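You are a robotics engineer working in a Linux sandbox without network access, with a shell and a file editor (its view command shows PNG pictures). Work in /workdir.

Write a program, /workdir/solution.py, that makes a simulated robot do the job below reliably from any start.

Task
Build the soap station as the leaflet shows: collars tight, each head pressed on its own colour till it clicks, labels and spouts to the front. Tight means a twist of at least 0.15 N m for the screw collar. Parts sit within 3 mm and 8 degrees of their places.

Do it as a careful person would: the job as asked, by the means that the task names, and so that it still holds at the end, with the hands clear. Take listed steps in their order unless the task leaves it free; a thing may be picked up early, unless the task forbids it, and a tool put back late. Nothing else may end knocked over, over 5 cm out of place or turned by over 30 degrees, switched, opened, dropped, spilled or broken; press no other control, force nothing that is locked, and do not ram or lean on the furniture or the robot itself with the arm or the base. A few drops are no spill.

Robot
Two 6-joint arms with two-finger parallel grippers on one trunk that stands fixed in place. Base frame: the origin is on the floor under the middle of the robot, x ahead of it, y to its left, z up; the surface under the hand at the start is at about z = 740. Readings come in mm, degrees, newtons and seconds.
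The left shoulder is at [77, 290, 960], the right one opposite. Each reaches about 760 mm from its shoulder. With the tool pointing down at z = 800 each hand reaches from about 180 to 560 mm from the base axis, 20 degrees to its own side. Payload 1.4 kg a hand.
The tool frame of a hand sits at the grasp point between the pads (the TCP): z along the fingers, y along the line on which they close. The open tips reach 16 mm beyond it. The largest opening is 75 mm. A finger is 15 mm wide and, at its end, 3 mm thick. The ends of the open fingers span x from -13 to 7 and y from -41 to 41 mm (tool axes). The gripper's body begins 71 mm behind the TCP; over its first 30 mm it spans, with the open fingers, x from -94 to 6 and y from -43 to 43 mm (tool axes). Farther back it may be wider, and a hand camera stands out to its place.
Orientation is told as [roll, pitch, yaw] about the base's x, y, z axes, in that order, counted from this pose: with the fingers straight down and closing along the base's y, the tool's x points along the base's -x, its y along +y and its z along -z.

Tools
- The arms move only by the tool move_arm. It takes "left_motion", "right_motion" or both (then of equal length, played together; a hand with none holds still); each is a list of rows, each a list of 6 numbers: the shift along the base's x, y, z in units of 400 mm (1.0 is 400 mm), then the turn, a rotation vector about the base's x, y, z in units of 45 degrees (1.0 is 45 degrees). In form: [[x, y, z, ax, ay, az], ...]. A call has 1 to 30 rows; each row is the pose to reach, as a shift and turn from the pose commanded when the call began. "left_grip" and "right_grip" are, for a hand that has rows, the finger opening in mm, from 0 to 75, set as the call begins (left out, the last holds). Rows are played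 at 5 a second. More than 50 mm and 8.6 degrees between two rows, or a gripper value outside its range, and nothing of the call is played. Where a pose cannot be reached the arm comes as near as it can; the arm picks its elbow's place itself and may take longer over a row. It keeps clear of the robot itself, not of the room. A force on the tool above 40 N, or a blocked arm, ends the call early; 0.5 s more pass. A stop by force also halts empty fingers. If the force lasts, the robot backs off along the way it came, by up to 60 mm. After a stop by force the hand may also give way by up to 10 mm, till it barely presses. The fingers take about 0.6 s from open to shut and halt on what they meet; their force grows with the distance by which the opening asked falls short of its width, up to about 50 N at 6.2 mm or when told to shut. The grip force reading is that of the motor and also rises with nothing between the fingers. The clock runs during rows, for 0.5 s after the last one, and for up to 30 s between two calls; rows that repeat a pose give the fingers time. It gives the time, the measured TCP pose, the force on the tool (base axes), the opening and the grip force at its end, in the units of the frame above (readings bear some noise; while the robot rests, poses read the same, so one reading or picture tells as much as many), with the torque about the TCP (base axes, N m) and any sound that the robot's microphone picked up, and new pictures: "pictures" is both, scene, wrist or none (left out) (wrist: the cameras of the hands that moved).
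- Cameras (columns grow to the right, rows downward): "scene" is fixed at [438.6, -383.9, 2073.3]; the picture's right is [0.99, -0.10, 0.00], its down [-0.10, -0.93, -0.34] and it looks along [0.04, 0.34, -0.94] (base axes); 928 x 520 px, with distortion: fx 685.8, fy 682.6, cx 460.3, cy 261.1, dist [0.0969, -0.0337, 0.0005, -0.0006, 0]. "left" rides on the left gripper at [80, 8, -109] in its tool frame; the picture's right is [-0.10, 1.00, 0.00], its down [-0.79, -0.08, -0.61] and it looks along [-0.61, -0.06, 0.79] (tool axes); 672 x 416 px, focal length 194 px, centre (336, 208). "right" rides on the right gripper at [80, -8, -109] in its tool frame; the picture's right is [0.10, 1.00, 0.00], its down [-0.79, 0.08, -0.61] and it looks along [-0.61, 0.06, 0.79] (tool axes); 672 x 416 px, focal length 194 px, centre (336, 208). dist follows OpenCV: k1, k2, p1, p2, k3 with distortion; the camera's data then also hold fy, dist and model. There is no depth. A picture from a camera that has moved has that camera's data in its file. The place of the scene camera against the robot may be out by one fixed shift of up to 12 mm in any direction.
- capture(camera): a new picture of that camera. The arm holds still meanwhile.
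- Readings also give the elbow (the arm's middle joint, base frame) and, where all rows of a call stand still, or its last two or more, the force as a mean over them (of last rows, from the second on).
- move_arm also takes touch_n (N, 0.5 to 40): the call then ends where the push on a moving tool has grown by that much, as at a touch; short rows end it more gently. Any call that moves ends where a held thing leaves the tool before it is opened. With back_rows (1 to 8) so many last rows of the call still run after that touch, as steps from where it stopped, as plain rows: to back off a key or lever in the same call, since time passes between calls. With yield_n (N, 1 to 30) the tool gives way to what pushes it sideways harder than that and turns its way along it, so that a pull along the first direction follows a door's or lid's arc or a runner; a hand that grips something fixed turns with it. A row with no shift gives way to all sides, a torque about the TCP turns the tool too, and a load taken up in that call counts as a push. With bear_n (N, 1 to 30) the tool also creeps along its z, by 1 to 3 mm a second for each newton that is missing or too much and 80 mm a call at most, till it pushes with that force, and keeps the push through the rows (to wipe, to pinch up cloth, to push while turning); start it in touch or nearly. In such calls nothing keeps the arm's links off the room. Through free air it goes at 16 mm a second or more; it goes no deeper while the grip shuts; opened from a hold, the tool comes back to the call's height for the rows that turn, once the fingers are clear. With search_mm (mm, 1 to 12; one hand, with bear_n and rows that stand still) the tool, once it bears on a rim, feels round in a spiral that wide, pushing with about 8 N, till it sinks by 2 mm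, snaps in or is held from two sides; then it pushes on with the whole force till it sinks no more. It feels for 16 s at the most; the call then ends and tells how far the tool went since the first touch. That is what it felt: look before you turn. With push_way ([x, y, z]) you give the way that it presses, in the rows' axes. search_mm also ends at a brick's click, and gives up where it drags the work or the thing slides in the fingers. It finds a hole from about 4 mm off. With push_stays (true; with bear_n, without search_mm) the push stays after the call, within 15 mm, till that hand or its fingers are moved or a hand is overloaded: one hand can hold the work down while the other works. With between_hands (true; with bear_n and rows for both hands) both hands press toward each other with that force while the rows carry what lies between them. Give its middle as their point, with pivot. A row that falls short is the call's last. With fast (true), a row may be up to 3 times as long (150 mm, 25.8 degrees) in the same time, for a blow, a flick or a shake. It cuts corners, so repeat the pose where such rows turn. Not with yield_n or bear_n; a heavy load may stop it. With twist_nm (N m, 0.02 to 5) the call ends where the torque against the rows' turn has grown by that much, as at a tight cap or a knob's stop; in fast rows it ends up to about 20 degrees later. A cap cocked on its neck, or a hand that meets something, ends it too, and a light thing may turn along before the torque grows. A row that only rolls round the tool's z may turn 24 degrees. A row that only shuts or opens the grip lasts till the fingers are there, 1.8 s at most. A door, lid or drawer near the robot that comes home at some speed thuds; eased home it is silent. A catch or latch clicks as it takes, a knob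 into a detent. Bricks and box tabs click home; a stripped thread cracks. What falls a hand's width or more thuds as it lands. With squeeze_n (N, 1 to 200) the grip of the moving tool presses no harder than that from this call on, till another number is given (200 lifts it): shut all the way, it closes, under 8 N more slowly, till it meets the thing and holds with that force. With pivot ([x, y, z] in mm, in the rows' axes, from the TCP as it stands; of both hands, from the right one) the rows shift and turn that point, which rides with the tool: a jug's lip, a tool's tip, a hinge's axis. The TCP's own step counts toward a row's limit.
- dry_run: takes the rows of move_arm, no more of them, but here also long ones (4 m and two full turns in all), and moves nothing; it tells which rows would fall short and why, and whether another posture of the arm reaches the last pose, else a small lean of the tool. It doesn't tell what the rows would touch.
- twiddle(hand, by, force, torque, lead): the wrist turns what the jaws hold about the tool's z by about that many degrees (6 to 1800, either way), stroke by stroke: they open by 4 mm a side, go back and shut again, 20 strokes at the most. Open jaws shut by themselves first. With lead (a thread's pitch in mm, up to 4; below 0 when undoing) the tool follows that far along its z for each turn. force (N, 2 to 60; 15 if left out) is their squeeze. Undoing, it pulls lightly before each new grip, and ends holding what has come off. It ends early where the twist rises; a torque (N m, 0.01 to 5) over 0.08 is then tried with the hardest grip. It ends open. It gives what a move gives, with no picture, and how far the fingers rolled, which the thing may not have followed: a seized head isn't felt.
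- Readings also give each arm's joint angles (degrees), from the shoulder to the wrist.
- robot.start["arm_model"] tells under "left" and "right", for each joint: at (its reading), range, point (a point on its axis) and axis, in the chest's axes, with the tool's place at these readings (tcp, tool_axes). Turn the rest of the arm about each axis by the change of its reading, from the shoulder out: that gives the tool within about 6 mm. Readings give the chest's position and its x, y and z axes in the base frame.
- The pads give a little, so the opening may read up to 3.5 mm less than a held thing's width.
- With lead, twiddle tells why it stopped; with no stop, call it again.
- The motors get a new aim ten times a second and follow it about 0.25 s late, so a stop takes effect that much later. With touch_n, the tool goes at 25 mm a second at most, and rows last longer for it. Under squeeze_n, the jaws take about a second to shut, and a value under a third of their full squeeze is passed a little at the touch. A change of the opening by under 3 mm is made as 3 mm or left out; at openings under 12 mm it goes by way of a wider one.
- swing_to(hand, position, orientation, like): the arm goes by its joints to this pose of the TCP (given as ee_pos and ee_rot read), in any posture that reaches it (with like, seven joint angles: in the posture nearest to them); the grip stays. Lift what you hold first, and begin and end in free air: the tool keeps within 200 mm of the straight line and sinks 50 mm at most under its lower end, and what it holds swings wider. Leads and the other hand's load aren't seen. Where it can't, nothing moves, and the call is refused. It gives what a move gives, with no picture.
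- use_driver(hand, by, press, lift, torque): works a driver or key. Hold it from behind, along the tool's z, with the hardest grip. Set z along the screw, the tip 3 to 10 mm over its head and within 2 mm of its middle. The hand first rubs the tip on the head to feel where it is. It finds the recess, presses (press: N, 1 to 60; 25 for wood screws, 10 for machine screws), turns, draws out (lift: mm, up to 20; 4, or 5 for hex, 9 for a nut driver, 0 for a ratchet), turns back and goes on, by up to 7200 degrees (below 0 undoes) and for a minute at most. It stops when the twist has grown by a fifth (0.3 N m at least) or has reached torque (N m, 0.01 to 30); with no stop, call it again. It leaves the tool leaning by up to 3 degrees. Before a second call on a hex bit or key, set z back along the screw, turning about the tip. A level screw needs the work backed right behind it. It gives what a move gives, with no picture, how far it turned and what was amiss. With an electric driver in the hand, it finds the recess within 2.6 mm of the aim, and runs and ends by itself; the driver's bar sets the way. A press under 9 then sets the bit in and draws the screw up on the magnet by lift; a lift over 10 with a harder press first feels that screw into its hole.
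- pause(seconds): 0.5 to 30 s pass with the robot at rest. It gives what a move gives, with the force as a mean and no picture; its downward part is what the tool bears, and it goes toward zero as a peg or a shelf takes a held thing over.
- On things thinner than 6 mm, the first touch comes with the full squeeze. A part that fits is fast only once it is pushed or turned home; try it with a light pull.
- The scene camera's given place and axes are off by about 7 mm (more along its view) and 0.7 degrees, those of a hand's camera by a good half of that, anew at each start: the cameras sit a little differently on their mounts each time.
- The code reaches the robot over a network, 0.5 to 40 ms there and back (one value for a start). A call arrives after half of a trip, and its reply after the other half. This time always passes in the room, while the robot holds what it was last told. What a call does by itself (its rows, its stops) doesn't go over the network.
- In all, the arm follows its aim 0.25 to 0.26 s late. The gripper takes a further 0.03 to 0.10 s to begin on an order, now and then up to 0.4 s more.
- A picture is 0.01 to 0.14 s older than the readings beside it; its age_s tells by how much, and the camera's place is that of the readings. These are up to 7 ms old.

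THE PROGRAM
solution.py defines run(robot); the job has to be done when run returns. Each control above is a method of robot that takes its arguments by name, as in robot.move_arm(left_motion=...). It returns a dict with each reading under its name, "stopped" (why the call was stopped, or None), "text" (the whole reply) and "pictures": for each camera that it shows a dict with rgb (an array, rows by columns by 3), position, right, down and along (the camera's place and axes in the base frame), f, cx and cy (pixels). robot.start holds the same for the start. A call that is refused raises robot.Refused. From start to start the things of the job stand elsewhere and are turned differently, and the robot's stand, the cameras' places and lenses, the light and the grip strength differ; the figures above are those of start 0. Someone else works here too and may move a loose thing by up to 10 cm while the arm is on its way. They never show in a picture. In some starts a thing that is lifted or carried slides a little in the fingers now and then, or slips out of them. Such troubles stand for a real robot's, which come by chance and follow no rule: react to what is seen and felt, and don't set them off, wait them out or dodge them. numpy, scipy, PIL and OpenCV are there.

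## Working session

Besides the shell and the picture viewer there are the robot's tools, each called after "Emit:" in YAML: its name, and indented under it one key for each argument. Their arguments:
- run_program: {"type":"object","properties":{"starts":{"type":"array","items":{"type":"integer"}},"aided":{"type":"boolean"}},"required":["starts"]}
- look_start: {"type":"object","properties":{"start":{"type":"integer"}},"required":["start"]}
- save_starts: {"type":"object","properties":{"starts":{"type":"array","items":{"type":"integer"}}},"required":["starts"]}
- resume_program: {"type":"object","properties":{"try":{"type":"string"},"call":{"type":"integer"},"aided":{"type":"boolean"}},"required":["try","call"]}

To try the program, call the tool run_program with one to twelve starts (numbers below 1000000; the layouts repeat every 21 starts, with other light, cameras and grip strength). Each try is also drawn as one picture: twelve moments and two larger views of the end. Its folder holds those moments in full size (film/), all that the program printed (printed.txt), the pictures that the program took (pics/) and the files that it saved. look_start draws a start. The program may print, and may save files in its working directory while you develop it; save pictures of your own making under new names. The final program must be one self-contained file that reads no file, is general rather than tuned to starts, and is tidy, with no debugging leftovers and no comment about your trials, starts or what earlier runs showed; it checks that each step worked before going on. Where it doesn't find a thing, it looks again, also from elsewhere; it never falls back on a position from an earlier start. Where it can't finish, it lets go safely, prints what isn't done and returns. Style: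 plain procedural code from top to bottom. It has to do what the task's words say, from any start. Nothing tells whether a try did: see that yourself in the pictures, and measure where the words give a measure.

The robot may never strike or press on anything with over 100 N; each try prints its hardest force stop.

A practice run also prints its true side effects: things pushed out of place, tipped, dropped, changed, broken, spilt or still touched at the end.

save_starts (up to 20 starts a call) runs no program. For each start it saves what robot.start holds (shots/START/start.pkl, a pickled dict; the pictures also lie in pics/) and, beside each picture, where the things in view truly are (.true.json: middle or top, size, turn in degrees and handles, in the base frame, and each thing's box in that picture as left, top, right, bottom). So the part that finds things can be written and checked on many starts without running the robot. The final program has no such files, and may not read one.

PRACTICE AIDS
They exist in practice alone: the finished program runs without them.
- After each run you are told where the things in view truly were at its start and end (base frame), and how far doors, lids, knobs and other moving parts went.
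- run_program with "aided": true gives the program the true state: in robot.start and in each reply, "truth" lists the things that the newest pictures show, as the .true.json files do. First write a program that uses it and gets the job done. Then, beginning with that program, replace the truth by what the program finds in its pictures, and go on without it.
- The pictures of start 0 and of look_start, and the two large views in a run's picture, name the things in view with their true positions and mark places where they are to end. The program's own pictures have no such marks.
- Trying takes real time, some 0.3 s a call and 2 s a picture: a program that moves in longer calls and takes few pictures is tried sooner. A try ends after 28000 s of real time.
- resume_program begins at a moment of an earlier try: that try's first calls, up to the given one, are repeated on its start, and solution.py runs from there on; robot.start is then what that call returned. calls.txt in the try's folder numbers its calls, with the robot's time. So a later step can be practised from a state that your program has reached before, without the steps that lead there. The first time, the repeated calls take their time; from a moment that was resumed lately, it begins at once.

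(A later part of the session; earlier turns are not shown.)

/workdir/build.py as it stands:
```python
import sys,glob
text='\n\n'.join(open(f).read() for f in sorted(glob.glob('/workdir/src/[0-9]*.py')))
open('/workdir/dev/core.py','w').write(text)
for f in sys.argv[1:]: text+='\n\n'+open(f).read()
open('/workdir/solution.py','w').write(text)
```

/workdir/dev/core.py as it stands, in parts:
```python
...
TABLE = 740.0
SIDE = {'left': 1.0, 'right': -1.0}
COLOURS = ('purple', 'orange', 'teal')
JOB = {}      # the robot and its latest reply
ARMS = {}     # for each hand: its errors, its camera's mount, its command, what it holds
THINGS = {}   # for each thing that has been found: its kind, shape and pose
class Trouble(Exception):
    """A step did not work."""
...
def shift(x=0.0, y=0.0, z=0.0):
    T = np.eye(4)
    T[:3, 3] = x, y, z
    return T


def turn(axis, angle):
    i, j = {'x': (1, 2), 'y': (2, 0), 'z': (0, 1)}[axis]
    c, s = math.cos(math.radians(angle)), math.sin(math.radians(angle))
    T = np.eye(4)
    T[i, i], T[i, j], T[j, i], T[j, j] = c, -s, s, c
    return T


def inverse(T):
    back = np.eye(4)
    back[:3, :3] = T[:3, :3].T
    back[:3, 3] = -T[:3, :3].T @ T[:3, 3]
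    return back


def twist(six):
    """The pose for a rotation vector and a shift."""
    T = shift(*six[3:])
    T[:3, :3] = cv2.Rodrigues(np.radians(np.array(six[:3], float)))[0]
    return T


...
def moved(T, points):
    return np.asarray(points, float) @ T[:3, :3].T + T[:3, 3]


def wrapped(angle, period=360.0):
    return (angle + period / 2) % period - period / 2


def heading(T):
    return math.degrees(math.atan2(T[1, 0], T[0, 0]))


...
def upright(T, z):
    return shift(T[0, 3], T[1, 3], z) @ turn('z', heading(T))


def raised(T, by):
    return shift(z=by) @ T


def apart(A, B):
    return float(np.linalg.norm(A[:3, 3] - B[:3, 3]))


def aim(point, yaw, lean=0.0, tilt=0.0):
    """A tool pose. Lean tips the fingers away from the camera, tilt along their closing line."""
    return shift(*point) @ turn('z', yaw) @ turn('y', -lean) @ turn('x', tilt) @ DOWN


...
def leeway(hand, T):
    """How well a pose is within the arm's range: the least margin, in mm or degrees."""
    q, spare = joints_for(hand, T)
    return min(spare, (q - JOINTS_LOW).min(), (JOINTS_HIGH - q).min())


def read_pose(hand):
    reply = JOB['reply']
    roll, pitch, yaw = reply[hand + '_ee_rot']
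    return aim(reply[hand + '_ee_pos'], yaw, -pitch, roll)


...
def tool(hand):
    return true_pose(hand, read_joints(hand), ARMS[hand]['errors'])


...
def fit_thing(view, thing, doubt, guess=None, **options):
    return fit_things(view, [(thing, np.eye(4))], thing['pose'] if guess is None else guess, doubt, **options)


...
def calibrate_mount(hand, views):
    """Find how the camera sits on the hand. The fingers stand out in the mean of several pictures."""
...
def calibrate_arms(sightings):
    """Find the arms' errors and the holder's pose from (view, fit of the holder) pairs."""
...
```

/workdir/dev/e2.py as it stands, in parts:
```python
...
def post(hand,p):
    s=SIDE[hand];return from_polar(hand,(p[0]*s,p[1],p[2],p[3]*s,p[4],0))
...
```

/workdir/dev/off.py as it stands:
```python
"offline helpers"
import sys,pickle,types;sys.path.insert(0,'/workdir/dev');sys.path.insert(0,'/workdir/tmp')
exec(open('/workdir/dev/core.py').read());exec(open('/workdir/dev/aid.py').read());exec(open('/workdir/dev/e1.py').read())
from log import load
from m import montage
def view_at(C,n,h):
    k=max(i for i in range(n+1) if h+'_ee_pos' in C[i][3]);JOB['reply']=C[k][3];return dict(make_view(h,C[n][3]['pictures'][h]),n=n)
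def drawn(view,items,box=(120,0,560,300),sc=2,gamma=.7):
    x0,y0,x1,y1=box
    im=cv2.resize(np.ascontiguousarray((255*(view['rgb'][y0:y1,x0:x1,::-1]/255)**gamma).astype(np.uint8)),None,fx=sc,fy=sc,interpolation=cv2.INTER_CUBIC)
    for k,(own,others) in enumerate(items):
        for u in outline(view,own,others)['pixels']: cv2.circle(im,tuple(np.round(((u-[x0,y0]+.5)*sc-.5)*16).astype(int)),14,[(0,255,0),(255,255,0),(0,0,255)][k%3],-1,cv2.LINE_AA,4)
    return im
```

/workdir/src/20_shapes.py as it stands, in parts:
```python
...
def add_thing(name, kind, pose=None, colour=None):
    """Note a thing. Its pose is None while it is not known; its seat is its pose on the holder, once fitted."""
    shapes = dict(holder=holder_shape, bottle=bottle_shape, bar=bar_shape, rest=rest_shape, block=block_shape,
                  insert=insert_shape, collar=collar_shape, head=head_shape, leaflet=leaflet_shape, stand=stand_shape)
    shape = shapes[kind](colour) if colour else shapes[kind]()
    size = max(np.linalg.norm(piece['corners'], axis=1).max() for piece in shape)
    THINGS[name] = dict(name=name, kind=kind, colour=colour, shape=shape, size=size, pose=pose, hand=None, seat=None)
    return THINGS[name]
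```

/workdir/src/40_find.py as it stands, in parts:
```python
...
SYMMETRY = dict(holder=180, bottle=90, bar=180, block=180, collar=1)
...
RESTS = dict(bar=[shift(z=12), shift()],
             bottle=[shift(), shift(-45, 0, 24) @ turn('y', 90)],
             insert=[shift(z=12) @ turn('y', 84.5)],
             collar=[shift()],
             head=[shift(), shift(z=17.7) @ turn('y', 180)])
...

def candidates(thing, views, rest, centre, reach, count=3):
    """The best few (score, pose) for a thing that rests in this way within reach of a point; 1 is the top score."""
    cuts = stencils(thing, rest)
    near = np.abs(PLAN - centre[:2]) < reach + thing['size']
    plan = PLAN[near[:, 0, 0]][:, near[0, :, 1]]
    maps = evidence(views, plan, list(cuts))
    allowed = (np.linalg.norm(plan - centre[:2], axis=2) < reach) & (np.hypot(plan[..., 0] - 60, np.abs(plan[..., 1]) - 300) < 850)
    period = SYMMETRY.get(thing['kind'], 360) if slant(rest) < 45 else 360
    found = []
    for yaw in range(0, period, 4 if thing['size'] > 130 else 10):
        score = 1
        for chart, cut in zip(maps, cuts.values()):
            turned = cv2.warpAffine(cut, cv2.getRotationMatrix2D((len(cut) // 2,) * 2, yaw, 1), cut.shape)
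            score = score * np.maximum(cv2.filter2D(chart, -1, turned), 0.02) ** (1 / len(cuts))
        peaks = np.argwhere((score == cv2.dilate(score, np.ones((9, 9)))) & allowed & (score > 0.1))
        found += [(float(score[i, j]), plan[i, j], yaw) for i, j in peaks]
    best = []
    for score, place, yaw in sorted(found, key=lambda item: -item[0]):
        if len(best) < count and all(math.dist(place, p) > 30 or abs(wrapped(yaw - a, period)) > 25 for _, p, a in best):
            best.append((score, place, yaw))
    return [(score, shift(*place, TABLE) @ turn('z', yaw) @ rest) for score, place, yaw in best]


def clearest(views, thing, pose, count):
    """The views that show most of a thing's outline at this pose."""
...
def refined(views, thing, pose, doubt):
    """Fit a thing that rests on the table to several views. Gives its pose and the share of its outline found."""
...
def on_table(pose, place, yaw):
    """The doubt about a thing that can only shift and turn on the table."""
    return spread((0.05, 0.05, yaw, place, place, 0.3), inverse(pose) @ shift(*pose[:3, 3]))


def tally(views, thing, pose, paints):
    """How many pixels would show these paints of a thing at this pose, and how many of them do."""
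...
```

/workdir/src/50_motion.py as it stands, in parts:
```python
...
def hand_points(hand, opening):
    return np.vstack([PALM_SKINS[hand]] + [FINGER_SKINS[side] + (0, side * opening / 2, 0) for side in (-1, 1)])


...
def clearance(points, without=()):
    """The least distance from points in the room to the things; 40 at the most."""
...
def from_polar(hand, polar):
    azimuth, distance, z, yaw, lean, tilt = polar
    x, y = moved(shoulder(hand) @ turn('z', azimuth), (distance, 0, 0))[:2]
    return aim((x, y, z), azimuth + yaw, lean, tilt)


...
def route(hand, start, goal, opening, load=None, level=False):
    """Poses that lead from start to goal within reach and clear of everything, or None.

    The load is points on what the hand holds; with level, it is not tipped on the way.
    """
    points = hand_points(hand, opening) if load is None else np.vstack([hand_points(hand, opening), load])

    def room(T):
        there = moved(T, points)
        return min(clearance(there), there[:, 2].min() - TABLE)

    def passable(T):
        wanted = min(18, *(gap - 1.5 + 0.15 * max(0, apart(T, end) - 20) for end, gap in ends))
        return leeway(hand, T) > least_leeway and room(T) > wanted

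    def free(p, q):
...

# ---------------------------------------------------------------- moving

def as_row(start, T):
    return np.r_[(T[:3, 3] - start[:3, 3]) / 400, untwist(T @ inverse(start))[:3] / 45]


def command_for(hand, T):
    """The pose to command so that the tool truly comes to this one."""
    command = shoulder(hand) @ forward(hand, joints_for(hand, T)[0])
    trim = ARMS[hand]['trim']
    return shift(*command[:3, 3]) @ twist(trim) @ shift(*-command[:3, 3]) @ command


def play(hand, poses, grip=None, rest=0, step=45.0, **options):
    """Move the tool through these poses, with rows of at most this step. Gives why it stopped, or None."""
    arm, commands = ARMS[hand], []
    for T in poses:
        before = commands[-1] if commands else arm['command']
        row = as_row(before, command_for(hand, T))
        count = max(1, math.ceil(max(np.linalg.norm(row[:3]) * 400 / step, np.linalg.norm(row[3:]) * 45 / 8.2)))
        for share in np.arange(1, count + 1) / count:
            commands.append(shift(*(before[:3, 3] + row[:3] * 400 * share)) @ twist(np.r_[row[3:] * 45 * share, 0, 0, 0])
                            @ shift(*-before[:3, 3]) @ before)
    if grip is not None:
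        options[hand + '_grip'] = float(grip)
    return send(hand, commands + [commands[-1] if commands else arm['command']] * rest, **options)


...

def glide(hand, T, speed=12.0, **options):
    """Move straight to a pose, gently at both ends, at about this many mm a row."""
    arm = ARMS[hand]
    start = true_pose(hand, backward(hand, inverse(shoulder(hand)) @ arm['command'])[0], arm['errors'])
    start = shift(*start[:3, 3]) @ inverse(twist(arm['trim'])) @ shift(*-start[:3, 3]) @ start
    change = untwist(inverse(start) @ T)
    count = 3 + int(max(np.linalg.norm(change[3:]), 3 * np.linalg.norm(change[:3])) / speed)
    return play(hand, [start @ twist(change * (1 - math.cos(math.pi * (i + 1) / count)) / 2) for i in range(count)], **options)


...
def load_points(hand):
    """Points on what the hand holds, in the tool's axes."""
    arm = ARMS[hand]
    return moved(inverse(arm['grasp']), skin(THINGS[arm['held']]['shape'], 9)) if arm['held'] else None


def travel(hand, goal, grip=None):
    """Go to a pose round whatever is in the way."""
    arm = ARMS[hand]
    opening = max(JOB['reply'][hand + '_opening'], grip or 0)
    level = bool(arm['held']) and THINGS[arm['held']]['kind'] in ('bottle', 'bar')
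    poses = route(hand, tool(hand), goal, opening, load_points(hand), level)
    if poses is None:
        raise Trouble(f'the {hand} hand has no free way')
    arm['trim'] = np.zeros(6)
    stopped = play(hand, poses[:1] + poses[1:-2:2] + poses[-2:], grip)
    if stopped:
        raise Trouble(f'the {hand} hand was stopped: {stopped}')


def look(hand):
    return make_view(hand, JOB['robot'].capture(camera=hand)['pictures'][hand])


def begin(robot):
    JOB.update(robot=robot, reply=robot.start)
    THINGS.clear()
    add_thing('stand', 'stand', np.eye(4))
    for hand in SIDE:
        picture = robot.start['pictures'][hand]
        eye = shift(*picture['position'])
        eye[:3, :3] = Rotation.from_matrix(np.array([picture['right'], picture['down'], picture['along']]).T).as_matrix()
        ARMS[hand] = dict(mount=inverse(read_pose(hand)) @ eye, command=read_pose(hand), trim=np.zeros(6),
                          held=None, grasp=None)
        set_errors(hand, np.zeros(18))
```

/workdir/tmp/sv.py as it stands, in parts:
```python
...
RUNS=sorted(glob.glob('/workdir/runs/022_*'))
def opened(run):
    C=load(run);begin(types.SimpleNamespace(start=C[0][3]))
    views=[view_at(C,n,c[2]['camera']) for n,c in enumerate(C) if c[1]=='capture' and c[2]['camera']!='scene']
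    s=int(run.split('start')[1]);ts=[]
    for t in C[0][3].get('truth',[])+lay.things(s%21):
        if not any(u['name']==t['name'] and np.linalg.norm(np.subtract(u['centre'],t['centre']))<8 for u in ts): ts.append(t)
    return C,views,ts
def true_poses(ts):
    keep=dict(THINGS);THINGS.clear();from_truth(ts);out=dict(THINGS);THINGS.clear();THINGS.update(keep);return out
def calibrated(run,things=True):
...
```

```bash
cd /workdir
python - <<'EOF'
s=open('src/20_shapes.py').read()
s=s.replace('''"""Note a thing. Its pose is None while it is not known; its seat is its pose on the holder, once fitted."""''','''"""Note a thing. Its pose is None while it is not known. It may sit on a base; its seat is its pose there."""''')
s=s.replace("size=size, pose=pose, hand=None, seat=None)","size=size, pose=pose, last=pose,\n                        hand=None, base=None, seat=None)")
s+='''

def group(base):
    """A thing and all that sits on it, each with its pose on the base."""
    return [(base, np.eye(4))] + [(thing, thing['seat']) for thing in THINGS.values() if thing['base'] == base['name']]


def set_pose(base, pose):
    for thing, seat in group(base):
        thing['pose'] = None if pose is None else pose @ seat
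        thing['last'] = thing['last'] if pose is None else thing['pose']


def set_seat(thing, base, seat):
    thing.update(base=base['name'], seat=seat)
    set_pose(base, base['pose'])
'''
open('src/20_shapes.py','w').write(s)

s=open('src/40_find.py').read()
s=s.replace("PLAN - centre[:2]","PLAN - centre").replace("plan - centre[:2]","plan - centre")
s=s.replace("def candidates(thing, views, rest, centre, reach, count=3):","def candidates(thing, views, rest, count, centre=(450, 0), reach=900):")
s+='''

def find(thing, views, ways=1, **region):
    """Search the views for a thing on the table, in its first few ways of resting. Tells whether it was found."""
    set_pose(thing, None)
    found = []
    for rest in RESTS.get(thing['kind'], [shift()])[:ways]:
        for score, guess in candidates(thing, views, rest, 6 if thing['kind'] == 'collar' else 3, **region):
            pose, share = refined(clearest(views, thing, guess, 3), thing, guess, on_table(guess, 6, 12))
            if score > 0.2 and share > 0.35:
                found.append((score * share, upright(pose @ inverse(rest), TABLE) @ rest))
    if found:
        set_pose(thing, max(found, key=lambda item: item[0])[1])
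    return bool(found)


def find_front(thing, views):
    """Turn a bottle's or the holder's pose so that its label or name plates are in front. Tells whether that is sure."""
    paints, usual = (COLOURS, 0.25) if thing['kind'] == 'holder' else (['label'], 0.4)
    options = []
    for yaw in range(0, 360, SYMMETRY[thing['kind']]):
        due, seen = tally(views, thing, thing['pose'] @ turn('z', yaw), paints)
        options.append(((seen / usual + 80) / (due + 80), yaw))
    (second, _), (best, yaw) = sorted(options)[-2:]
    set_pose(thing, thing['pose'] @ turn('z', yaw))
    return best - second > 0.55 and best > 0.8
'''
open('src/40_find.py','w').write(s)

s=open('src/50_motion.py').read()
s=s.replace('''        return min(clearance(there), there[:, 2].min() - TABLE)
''','''        return min(clearance(there), there[:, 2].min() - floor)
''')
s=s.replace('''    The load is points on what the hand holds; with level, it is not tipped on the way.
    """
''','''    The load is points on what the hand holds; with level, it is not tipped on the way.
    While a thing is missing, the way leads above anything that may stand on the table.
    """
    floor = TABLE + 125 * any(thing['pose'] is None for thing in THINGS.values())
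''')
a=s.index('def play(');b=s.index('def glide(')
s=s[:a]+'''def play(hand, poses, grip=None, rest=0, **options):
    """Move the tool through these poses, then rest for some rows."""
    arm, commands = ARMS[hand], []
    for T in poses:
        before = commands[-1] if commands else arm['command']
        row = as_row(before, command_for(hand, T))
        count = max(1, math.ceil(max(np.linalg.norm(row[:3]) * 400 / 45, np.linalg.norm(row[3:]) * 45 / 8.2)))
        for share in np.arange(1, count + 1) / count:
            commands.append(shift(*(before[:3, 3] + row[:3] * 400 * share)) @ twist(np.r_[row[3:] * 45 * share, 0, 0, 0])
                            @ shift(*-before[:3, 3]) @ before)
    if grip is not None:
        options[hand + '_grip'] = float(grip)
    return send(hand, commands + [commands[-1] if commands else arm['command']] * rest, **options)


def send(hand, commands, may_stop=False, **options):
    """Give the arm one row for each commanded pose. Gives why it stopped, if it may, or None."""
    arm = ARMS[hand]
    while commands:
        rows = [as_row(arm['command'], command) for command in commands[:30]]
        rows = list(itertools.takewhile(lambda row: np.linalg.norm(row[3:]) < 3.7, rows))
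        try:
            reply = JOB['reply'] = JOB['robot'].move_arm(**{hand + '_motion': [row.tolist() for row in rows]}, **options)
        except JOB['robot'].Refused as refusal:
            raise Trouble(f'a move of the {hand} hand was refused: {refusal}') from None
        arm['command'], commands = commands[len(rows) - 1], commands[len(rows):]
        if reply['stopped'] or 'out of reach' in reply['text']:
            arm['command'], arm['trim'] = read_pose(hand), np.zeros(6)
        if reply['stopped'] and not may_stop:
            raise Trouble(f"the {hand} hand was stopped: {reply['stopped']}")
        if reply['stopped']:
            return reply['stopped']
    return None


'''+s[b:]
a=s.index('def travel(');b=s.index('def look(')
s=s[:a]+'''def post(hand, azimuth, distance, z, yaw, lean):
    """A pose given for the left hand, or its mirror image for the right one."""
    return from_polar(hand, (azimuth * SIDE[hand], distance, z, yaw * SIDE[hand], lean, 0))


def travel(hand, goal, grip=None, alone=True):
    """Go to a pose round whatever is in the way, with the other hand parked."""
    if alone:
        park('left' if hand == 'right' else 'right')
    arm = ARMS[hand]
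    opening = max(JOB['reply'][hand + '_opening'], grip or 0)
    level = bool(arm['held']) and THINGS[arm['held']]['kind'] in ('bottle', 'bar')
    poses = route(hand, tool(hand), goal, opening, load_points(hand), level)
    if poses is None:
        raise Trouble(f'the {hand} hand has no free way')
    arm['trim'] = np.zeros(6)
    play(hand, poses[:1] + poses[1:-2:2] + poses[-2:], grip)


def park(hand):
    if apart(tool(hand), post(hand, *PARKING)) > 40:
        travel(hand, post(hand, *PARKING), alone=False)


'''+s[b:]
s=s.replace("# ---------------------------------------------------------------- moving\n","# ---------------------------------------------------------------- moving\n\nPARKING = (30, 260, 1000, 0, 0)\n\n")
s=s.replace("    JOB.update(robot=robot, reply=robot.start)\n","    JOB.update(robot=robot, reply=robot.start, views=[])\n")
open('src/50_motion.py','w').write(s)
EOF
cat > src/55_survey.py <<'EOF'
# ---------------------------------------------------------------- looking round

# Where each hand takes its first pictures: azimuth, distance, height, yaw and lean.
SURVEY = ((-35, 300, 970, 0, 10), (-25, 380, 980, 0, 40), (-30, 380, 950, 40, 0), (-35, 410, 950, -50, 8),
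          (0, 330, 960, -70, 15), (25, 380, 970, -90, 10), (10, 360, 990, 0, 35), (-10, 380, 970, 95, 10), PARKING)


def survey_views():
    views = []
    for hand in SIDE:
        for place in SURVEY:
            travel(hand, post(hand, *place), 75)
            views.append(look(hand))
    return views


def views_of(point, hands=tuple(SIDE), count=5):
    """New views of a point, each from as far as can be from those before."""
    options = []
    for hand, yaw, lean in itertools.product(hands, range(0, 360, 20), (0, -20, 20, 40, 55)):
        T = aim(point, yaw, lean) @ shift(-20, 0, -170)
        T = raised(T, max(0, TABLE + 175 - T[2, 3]))
        if leeway(hand, T) > 8 and clearance(moved(T, hand_points(hand, 75))) > 25:
            options.append((hand, T, (T @ ARMS[hand]['mount'])[:3, 3]))
    eyes = []
    for _ in range(min(count, len(options))):
        hand, T, eye = options.pop(int(np.argmax([
            min((math.dist(eye, other) for other in eyes), default=0) - apart(T, tool(hand)) / 4 for hand, T, eye in options])))
        eyes.append(eye)
        travel(hand, T, 75)
        yield look(hand)


def gauge(views):
    """Find the holder, and by it the errors of both arms. More views are added where an arm has too few."""
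    def sightings(hand, **options):
        fits = [(view, fit_thing(view, holder, on_table(holder['pose'], 3, 1), **options))
                for view in views if view['hand'] == hand]
        usual = np.percentile([result['share'] for _, result in fits], 80)
        return [(view, result) for view, result in fits if result['share'] > max(0.3, 0.72 * usual) and result['length'] > 40]

    holder, best = add_thing('holder', 'holder'), []
    for _, holder['pose'] in candidates(holder, views, shift(), 3):
        seen = [sightings(hand, slide=27, sway=(3, 10)) for hand in SIDE]
        if min(map(len, seen)) >= 2:
            best = seen
            break
    if not best:
        holder['pose'] = None
        return False
    calibrate_arms(best[0] + best[1])
    find_leaflet(views)
    for hand in SIDE:
        lacking = 8 - len(sightings(hand, slide=9, sway=(1, 4)))
        views.extend(views_of(raised(holder['pose'], 40)[:3, 3], [hand], lacking))
    calibrate_arms([item for hand in SIDE for item in sightings(hand, slide=9, sway=(1, 4))])
    return True


def find_leaflet(views):
    """The leaflet is only something to keep clear of."""
    THINGS.pop('leaflet', None)
    leaflet = add_thing('leaflet', 'leaflet')
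    for score, pose in candidates(leaflet, views, shift(), 1):
        if score > 0.45:
            set_pose(leaflet, pose)
    if leaflet['pose'] is None:
        del THINGS['leaflet']


def make_sure_of_front(thing, views):
    more = views_of(moved(thing['pose'], (0, 0, 40)), count=6)
    while not find_front(thing, views):
        view = next(more, None)
        if view is None:
            raise Trouble(f"the front of the {thing['name']} can't be seen")
        views.append(view)


def search(thing):
    """Look for a thing where it last was, then all over the table."""
    views = []
    if thing['last'] is not None:
        centre = thing['last'][:2, 3]
        for view in views_of((*centre, TABLE + 20), count=4):
            views.append(view)
            if len(views) > 1 and find(thing, views, 9, centre=centre, reach=250):
                break
    if thing['pose'] is None:
        views += survey_views()
        find(thing, views, 9)
    if thing['pose'] is None:
        for place in ((750, 300), (750, -100), (500, -500), (250, -200), (250, 200), (500, 550)):
            views += views_of((*place, TABLE), count=2)
        if not find(thing, views, 9):
            raise Trouble(f"the {thing['name']} is nowhere to be seen")
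    if thing['kind'] == 'bottle':
        make_sure_of_front(thing, views)


def survey():
    """Find everything that the job needs."""
    views = JOB['views'] = survey_views()
    for hand in SIDE:
        calibrate_mount(hand, [view for view in views if view['hand'] == hand])
    if not gauge(views):
        for place in ((350, 200), (350, -200), (550, 0)):
            for hand in SIDE:
                views += views_of((*place, TABLE), [hand], 2)
        if not gauge(views):
            raise Trouble('the holder is nowhere to be seen')
    find_leaflet(views)
    block = add_thing('block', 'block')
    for number in (1, 2, 3):
        set_seat(add_thing(f'insert {number}', 'insert'), block, shift(60 * (number - 2), 0, 100.5))
    loose = ([block, add_thing('bar', 'bar')]
             + [add_thing(f'{colour} {kind}', kind, None, colour) for kind in ('bottle', 'head') for colour in COLOURS]
             + [add_thing(f'collar {number}', 'collar') for number in (1, 2, 3)])
    for thing in loose:
        if find(thing, views) and thing['kind'] == 'bar':
            add_thing('rest', 'rest', upright(thing['pose'], TABLE))
    for thing in [THINGS['holder']] + loose:
        if thing['pose'] is None:
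            search(thing)
        elif thing['kind'] in ('holder', 'bottle'):
            make_sure_of_front(thing, views)
EOF
python build.py && cat > tmp/d5.py <<'EOF'
exec(open('/workdir/tmp/sv.py').read())
def survey_views(): return list(VIEWS)
def views_of(point,hands=0,count=5):
    if count>0: print('   wants',count,'views of',np.round(point),hands)
    return iter([])
def make_sure_of_front(t,v):
    if not find_front(t,v): print('   unsure front',t['name'])
def search(t): print('   MISSING',t['name'])
for run in RUNS[int(sys.argv[1])::2]:
    C,VIEWS,ts=opened(run);TR=true_poses(ts);t0=time.time()
    survey();off=TR['holder']['pose']@inverse(THINGS['holder']['pose']);out=''
    for n,t in THINGS.items():
        tr=[u['pose'] for u in TR.values() if u['kind']==t['kind']]
        if tr and t['pose'] is not None:
            P=off@t['pose'];p=min(tr,key=lambda p:apart(p,P));out+=f" {n[0]}{t['kind'][:2]}:{apart(p,P):.0f}{wrapped(heading(P)-heading(p),dict(bar=180,block=180,insert=1,collar=1).get(t['kind'],360)):+.0f}"
    print(run[-7:],round(heading(off),1),out,THINGS['leaflet']['pose'][:2,3],round(time.time()-t0),flush=True)
EOF
export OMP_NUM_THREADS=1 OPENBLAS_NUM_THREADS=1; (python tmp/d5.py 0 > tmp/o0.txt 2>&1 & python tmp/d5.py 1 > tmp/o1.txt 2>&1; wait); cat tmp/o0.txt tmp/o1.txt
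```

```text
start42 0.7  hho:0+0 iin:5-0 iin:5-0 iin:4-0 bba:4+0 pbo:0+0 obo:2-1 tbo:0-0 phe:4-0 ohe:5+0 the:5+1 cco:3+0 cco:3+0 cco:3-0 [776. 188.] 13
   unsure front holder
start45 -0.4  hho:0+0 bbl:2-0 iin:3-0 iin:2-0 iin:2-0 bba:2-0 pbo:6+0 obo:5-1 tbo:0-1 phe:4-1 ohe:4-0 the:3-0 cco:1-0 cco:0-0 cco:1-0 [ 756. -124.] 13
   unsure front holder
start49 0.5  hho:0+0 iin:7-0 iin:7-0 iin:7-0 bba:2+0 pbo:4-0 obo:3+0 tbo:4-0 phe:2+2 ohe:1+1 the:2+1 cco:5+0 cco:5+0 cco:7+0 [768.  32.] 13
   wants 2 views of [431. 115. 780.] ['right']
   unsure front orange bottle
   unsure front teal bottle
start56 -0.4  hho:0+0 bbl:2-0 iin:2-0 iin:2-0 iin:2-0 bba:2-1 pbo:4+0 obo:6-90 tbo:8-1 phe:1-0 ohe:3-0 the:2-0 cco:1+0 cco:2+0 cco:1+0 [784. 228.] 13
   unsure front orange bottle
start59 -0.3  hho:0+0 bbl:6+0 iin:6+0 iin:6+0 iin:6+0 bba:1-0 pbo:3+1 obo:2+90 tbo:5-0 phe:0-0 ohe:1+0 the:1-0 cco:2+0 cco:4+0 cco:1+0 [784. 172.] 14
   wants 2 views of [353.  25. 780.] ['left']
   wants 2 views of [353.  25. 780.] ['right']
start61 -0.4  hho:0+0 iin:2-0 iin:2-0 iin:2-0 bba:4-0 pbo:3-0 obo:3+0 tbo:4+0 phe:1+1 ohe:1-1 the:1+0 cco:1-0 cco:2+0 cco:1-0 [692. 276.] 12
   unsure front purple bottle
   unsure front teal bottle
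start44 -0.4  hho:0+0 bbl:1+0 iin:1+0 iin:1+0 iin:1+0 bba:4-1 pbo:5-0 obo:4-0 tbo:5-1 phe:3+0 ohe:3-0 the:2+0 cco:2+0 cco:1-0 cco:1-0 [792.  52.] 13
   wants 2 views of [350. 200. 740.] ['left']
   wants 2 views of [350. 200. 740.] ['right']
   wants 2 views of [ 350. -200.  740.] ['left']
   wants 2 views of [ 350. -200.  740.] ['right']
   wants 2 views of [550.   0. 740.] ['left']
   wants 2 views of [550.   0. 740.] ['right']
Traceback (most recent call last):
  File "/workdir/tmp/d5.py", line 11, in <module>
    survey();off=TR['holder']['pose']@inverse(THINGS['holder']['pose']);out=''
    ~~~~~~^^
  File "<string>", line 1177, in survey
Trouble: the holder is nowhere to be seen
```

```bash
cd /workdir && cat > tmp/d6.py <<'EOF'
exec(open('/workdir/tmp/sv.py').read())
for run in RUNS[int(sys.argv[1])::2]:
    C,views,ts=opened(run);TR=true_poses(ts);H=TR['holder']['pose']
    for h in SIDE: calibrate_mount(h,[v for v in views if v['hand']==h])
    holder=add_thing('holder','holder');f=lambda cs:' '.join(f"{s:.2f}@{apart(P,H):.0f}{wrapped(heading(P)-heading(H),180):+.0f}" for s,P in cs)
    print(run[-7:],'all',f(candidates(holder,views,shift(),3)));t0=time.time()
    print('   ',' | '.join(f(candidates(holder,[v],shift(),1,centre=(430,0),reach=380)) for v in views),round(time.time()-t0))
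    views,T=calibrated(run);h=THINGS['holder']
    print('    front',*[c+' '+' '.join('%d/%d'%tally(views,h,h['pose']@turn('z',a),[c])[::-1] for a in (0,180)) for c in COLOURS])
EOF
export OMP_NUM_THREADS=1 OPENBLAS_NUM_THREADS=1; (python tmp/d6.py 0 > tmp/o0.txt 2>&1 & python tmp/d6.py 1 > tmp/o1.txt 2>&1; wait); cat tmp/o0.txt tmp/o1.txt
```

```text
start42 all 0.19@11+0 0.13@426-64 0.13@461-64
    0.26@17-4 | 0.28@31-4 | 0.40@18-4 | 0.30@1-4 | 0.18@426-64 |  | 0.18@230-44 | 0.13@186-44 | 0.16@196-44 | 0.24@11-4 | 0.28@25-4 | 0.44@13+0 | 0.53@15-4 | 0.19@21-4 | 0.19@333-24 | 0.18@93-4 |  | 0.24@24+0 6
    front purple 623/1312 0/674 orange 1028/2050 0/705 teal 985/1343 0/984
start45 all 0.29@7+4 0.18@73+0 0.17@76+4
    0.25@16+0 | 0.32@19+0 | 0.52@12+0 | 0.48@8+0 | 0.15@16+0 |  |  |  | 0.12@45+56 | 0.41@7+4 | 0.32@16+4 | 0.57@7+4 | 0.54@4+4 | 0.30@16+4 |  | 0.12@109+24 |  | 0.25@35+4 6
    front purple 0/12 0/1403 orange 0/8 0/1281 teal 0/4 0/958
start49 all 0.13@453-11 0.12@13-3 0.11@472-11
    0.25@21-7 | 0.37@14-3 | 0.48@11-3 | 0.46@20-3 | 0.25@7-3 | 0.18@354-39 | 0.11@186-7 |  | 0.18@26-3 | 0.17@26-3 | 0.20@37-3 | 0.32@15-3 | 0.29@20-3 | 0.17@366+25 | 0.16@437+17 |  |  |  5
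    front purple 481/1261 0/0 orange 321/1491 0/0 teal 1024/1844 0/0
start56 all 0.21@7-2 0.15@66-2 0.13@80+2
    0.36@16+2 | 0.34@26+2 | 0.60@10+2 | 0.51@13+2 | 0.35@19+2 | 0.15@38+6 | 0.34@30+6 | 0.28@23+2 | 0.25@37+2 | 0.16@7-2 | 0.29@2-2 | 0.45@7-2 | 0.39@4-2 | 0.20@13-2 | 0.13@405+26 |  |  |  5
    front purple 0/0 0/1151 orange 0/0 0/1515 teal 0/0 0/1436
start59 all 0.11@376+2 0.11@8+2 0.11@547-22
    0.14@62+2 | 0.16@51+2 | 0.40@32+2 | 0.48@33+2 | 0.28@26+2 | 0.15@35-2 | 0.25@42+2 | 0.24@89-90 | 0.20@38-2 | 0.17@6-2 | 0.21@10-2 | 0.36@6-2 | 0.31@3+2 | 0.16@10-2 | 0.14@444+22 | 0.11@143-2 |  |  5
    front purple 813/1640 0/0 orange 419/1491 0/0 teal 1248/1771 0/0
start61 all 0.30@8+0 0.20@71+0 0.18@76+0
    0.37@13+0 | 0.23@9-4 | 0.52@8+0 | 0.48@13+0 | 0.17@15+0 |  | 0.16@252+12 | 0.24@257+16 | 0.16@11+0 | 0.35@20+4 | 0.22@22+4 | 0.44@15+4 | 0.36@8+4 | 0.19@301-20 | 0.19@339-24 | 0.12@360-76 |  |  6
    front purple 224/422 0/579 orange 93/485 0/739 teal 1213/1743 0/761
start44 all 0.21@4-1 0.17@68-1 0.16@473-1
    0.27@19+7 | 0.29@28+3 | 0.48@14+3 | 0.38@16+3 | 0.23@21+3 | 0.17@26+3 | 0.13@36+7 | 0.12@265-13 | 0.16@28+3 | 0.31@6-1 | 0.34@1-1 | 0.48@6-1 | 0.49@9+3 | 0.21@9+3 | 0.14@381+23 | 0.12@38-41 |  | 0.12@8-5 6
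    front purple 0/0 0/1586 orange 0/0 0/1541 teal 0/0 0/1691
start47 all 0.13@712+84 0.12@447+8 0.11@801-8
    0.19@26-4 | 0.28@17-4 | 0.34@14-4 | 0.48@24-4 | 0.27@14-4 | 0.20@23-4 | 0.19@24-4 | 0.18@119+80 | 0.19@28-4 | 0.14@58+4 | 0.14@60+0 | 0.21@38+0 | 0.22@30+0 | 0.13@438+28 | 0.13@479+16 |  |  |  6
    front purple 1063/1959 0/0 orange 531/1752 0/0 teal 1819/2272 0/0
start51 all 0.35@11+3 0.22@65+3 0.22@86-1
    0.15@20+3 | 0.27@17-1 | 0.42@9-1 | 0.33@12-1 | 0.10@407-21 | 0.11@439-17 |  |  |  | 0.52@11-1 | 0.12@160+79 | 0.57@11-1 | 0.36@12-1 | 0.27@8-1 | 0.14@208-25 | 0.12@211-29 | 0.24@4+3 | 0.33@14-1 6
    front purple 249/486 0/90 orange 61/445 0/69 teal 183/436 0/73
start58 all 0.35@10-2 0.22@66+2 0.22@86-2
     | 0.20@6+2 | 0.31@6+2 | 0.27@8-2 | 0.14@15+2 |  |  |  |  | 0.41@14-2 | 0.15@10-6 | 0.46@10-2 | 0.32@93+86 | 0.38@15-2 | 0.21@23-14 | 0.25@10-6 | 0.49@10-2 | 0.24@21-2 5
    front purple 322/682 0/0 orange 167/709 0/0 teal 534/810 0/0
start60 all 0.18@13+1 0.11@60+1 0.10@85-3
    0.24@8-3 | 0.25@22-3 | 0.34@8-3 | 0.43@5-3 | 0.26@20-3 | 0.13@35-3 | 0.17@115-3 | 0.20@18-3 | 0.25@39-3 | 0.13@439+9 | 0.13@40+5 | 0.35@22+1 | 0.20@420+45 | 0.19@451-7 | 0.21@494-15 | 0.10@435-67 |  |  6
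    front purple 555/1025 0/52 orange 103/552 0/73 teal 1515/2012 0/103
```

```bash
cd /workdir && python - <<'EOF'
s=open('src/55_survey.py').read()
a=s.index('def gauge');b=s.index('def find_leaflet')
s=s[:a]+'''def good_fits(views, guesses, **options):
    """(view, fit of the holder) for those of one hand's views in which the holder fits well."""
    fits = [(view, fit_thing(view, THINGS['holder'], on_table(guess, 3, 1), guess, **options))
            for view, guess in zip(views, guesses)]
    usual = np.percentile([result['share'] for _, result in fits], 80)
    return [(view, result) for view, result in fits if result['share'] > max(0.3, 0.72 * usual) and result['length'] > 40]


def gauge(views):
    """Find the holder, and by it the errors of both arms. Tells whether that worked."""
    def own(hand):
        return [view for view in views if view['hand'] == hand]

    def sightings(hand):
        return good_fits(own(hand), itertools.repeat(holder['pose']), slide=9, sway=(1, 4))

    holder = add_thing('holder', 'holder')
    seen = {hand: [(candidates(holder, [view], shift(), 1, reach=450) or [(0, shift())])[0] for view in own(hand)]
            for hand in SIDE}
    best, first = max(seen['left'] + seen['right'], key=lambda item: item[0])[1], []
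    for hand in SIDE:
        guesses = [pose @ turn('z', 180 * round((heading(best) - heading(pose)) / 180)) if apart(pose, best) < 70 else best
                   for _, pose in seen[hand]]
        first.append(good_fits(own(hand), guesses, slide=18, sway=(3, 10)))
    if min(map(len, first)) < 2:
        return False
    holder['pose'] = best
    calibrate_arms(first[0] + first[1])
    find_leaflet(views)
    for hand in SIDE:
        views.extend(views_of(raised(holder['pose'], 40)[:3, 3], [hand], 8 - len(sightings(hand))))
    calibrate_arms(sightings('left') + sightings('right'))
    set_pose(holder, holder['pose'])
    return True


'''+s[b:]
open('src/55_survey.py','w').write(s)
s=open('src/40_find.py').read()
s=s.replace("(COLOURS, 0.25)","(COLOURS, 0.18)")
open('src/40_find.py','w').write(s)
EOF
python build.py; export OMP_NUM_THREADS=1 OPENBLAS_NUM_THREADS=1; (python tmp/d5.py 0 > tmp/o0.txt 2>&1 & python tmp/d5.py 1 > tmp/o1.txt 2>&1; wait); cat tmp/o0.txt tmp/o1.txt
```

```text
start42 0.7  hho:0+0 iin:5-0 iin:5-0 iin:4-0 bba:4+0 pbo:0+0 obo:2-1 tbo:0-0 phe:4-0 ohe:5+0 the:5+1 cco:3+0 cco:3+0 cco:3-0 [776. 188.] 21
   unsure front holder
start45 -0.4  hho:0+0 bbl:2-0 iin:3-0 iin:2-0 iin:2-0 bba:2-0 pbo:6+0 obo:5-1 tbo:0-1 phe:3-1 ohe:4-0 the:3-0 cco:1+0 cco:0-0 cco:1-0 [ 756. -124.] 21
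start49 0.5  hho:0+0 iin:8-0 iin:7-0 iin:7-0 bba:2+0 pbo:4+0 obo:3+0 tbo:4-0 phe:2+2 ohe:1+1 the:2+1 cco:5+0 cco:5+0 cco:7+0 [768.  32.] 21
   wants 2 views of [430. 115. 780.] ['right']
   unsure front orange bottle
   unsure front teal bottle
start56 -0.4  hho:0+0 bbl:2-0 iin:2-0 iin:2-0 iin:2-0 bba:2-1 pbo:4+0 obo:6-90 tbo:8-1 phe:1-0 ohe:3-0 the:2-0 cco:1+0 cco:2-0 cco:1+0 [784. 228.] 21
   unsure front orange bottle
start59 -0.3  hho:0+0 bbl:6+0 iin:6+0 iin:6+0 iin:6+0 bba:1-0 pbo:3+1 obo:2+90 tbo:5-0 phe:0-0 ohe:1+0 the:1-0 cco:2+0 cco:4+0 cco:1+0 [784. 172.] 22
   wants 2 views of [353.  25. 780.] ['left']
   wants 2 views of [353.  25. 780.] ['right']
start61 -0.4  hho:0+0 iin:2-0 iin:2-0 iin:2-0 bba:4-0 pbo:3-0 obo:3+0 tbo:4+0 phe:1+1 ohe:1-1 the:1+0 cco:1-0 cco:2+0 cco:1+0 [692. 276.] 20
   unsure front purple bottle
   unsure front teal bottle
start44 -0.4  hho:0+0 bbl:1+0 iin:1+0 iin:1+0 iin:1+0 bba:4-1 pbo:5-0 obo:4-0 tbo:5-1 phe:3+0 ohe:3-0 the:2+0 cco:2+0 cco:1-0 cco:1+0 [792.  52.] 20
start47 -0.3  hho:0+0 bbl:4+0 iin:3+0 iin:4+0 iin:3+0 bba:2+0 pbo:7-0 obo:2+0 tbo:3-0 phe:1+0 ohe:1-0 the:1+0 cco:1-0 cco:2+0 cco:2+0 [776.  92.] 21
   wants 3 views of [ 367. -145.  780.] ['left']
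start51 0.4  hho:0+0 bbl:2-0 iin:2-0 iin:2-0 iin:2-0 bba:2-0 pbo:7-0 obo:4-0 tbo:5-2 phe:1-0 ohe:2+0 the:3-0 cco:2+0 cco:2-0 cco:1-0 [724. -48.] 20
   wants 3 views of [ 425. -193.  780.] ['left']
start58 0.1  hho:0+0 bbl:2+0 iin:2+0 iin:2+0 iin:1+0 bba:1-0 pbo:3+0 obo:2+1 tbo:1+0 phe:2+0 ohe:4-1 the:4+1 cco:2-0 cco:2+0 cco:3-0 [ 696. -272.] 21
   wants 2 views of [497. 103. 780.] ['right']
start60 0.5  hho:0+0 iin:3-0 iin:2-0 iin:3-0 bba:1+0 pbo:3+0 obo:3+0 tbo:3-0 phe:1-0 ohe:2+0 the:3+0 cco:1-0 cco:4+0 cco:3-0 [704. 212.] 21
```

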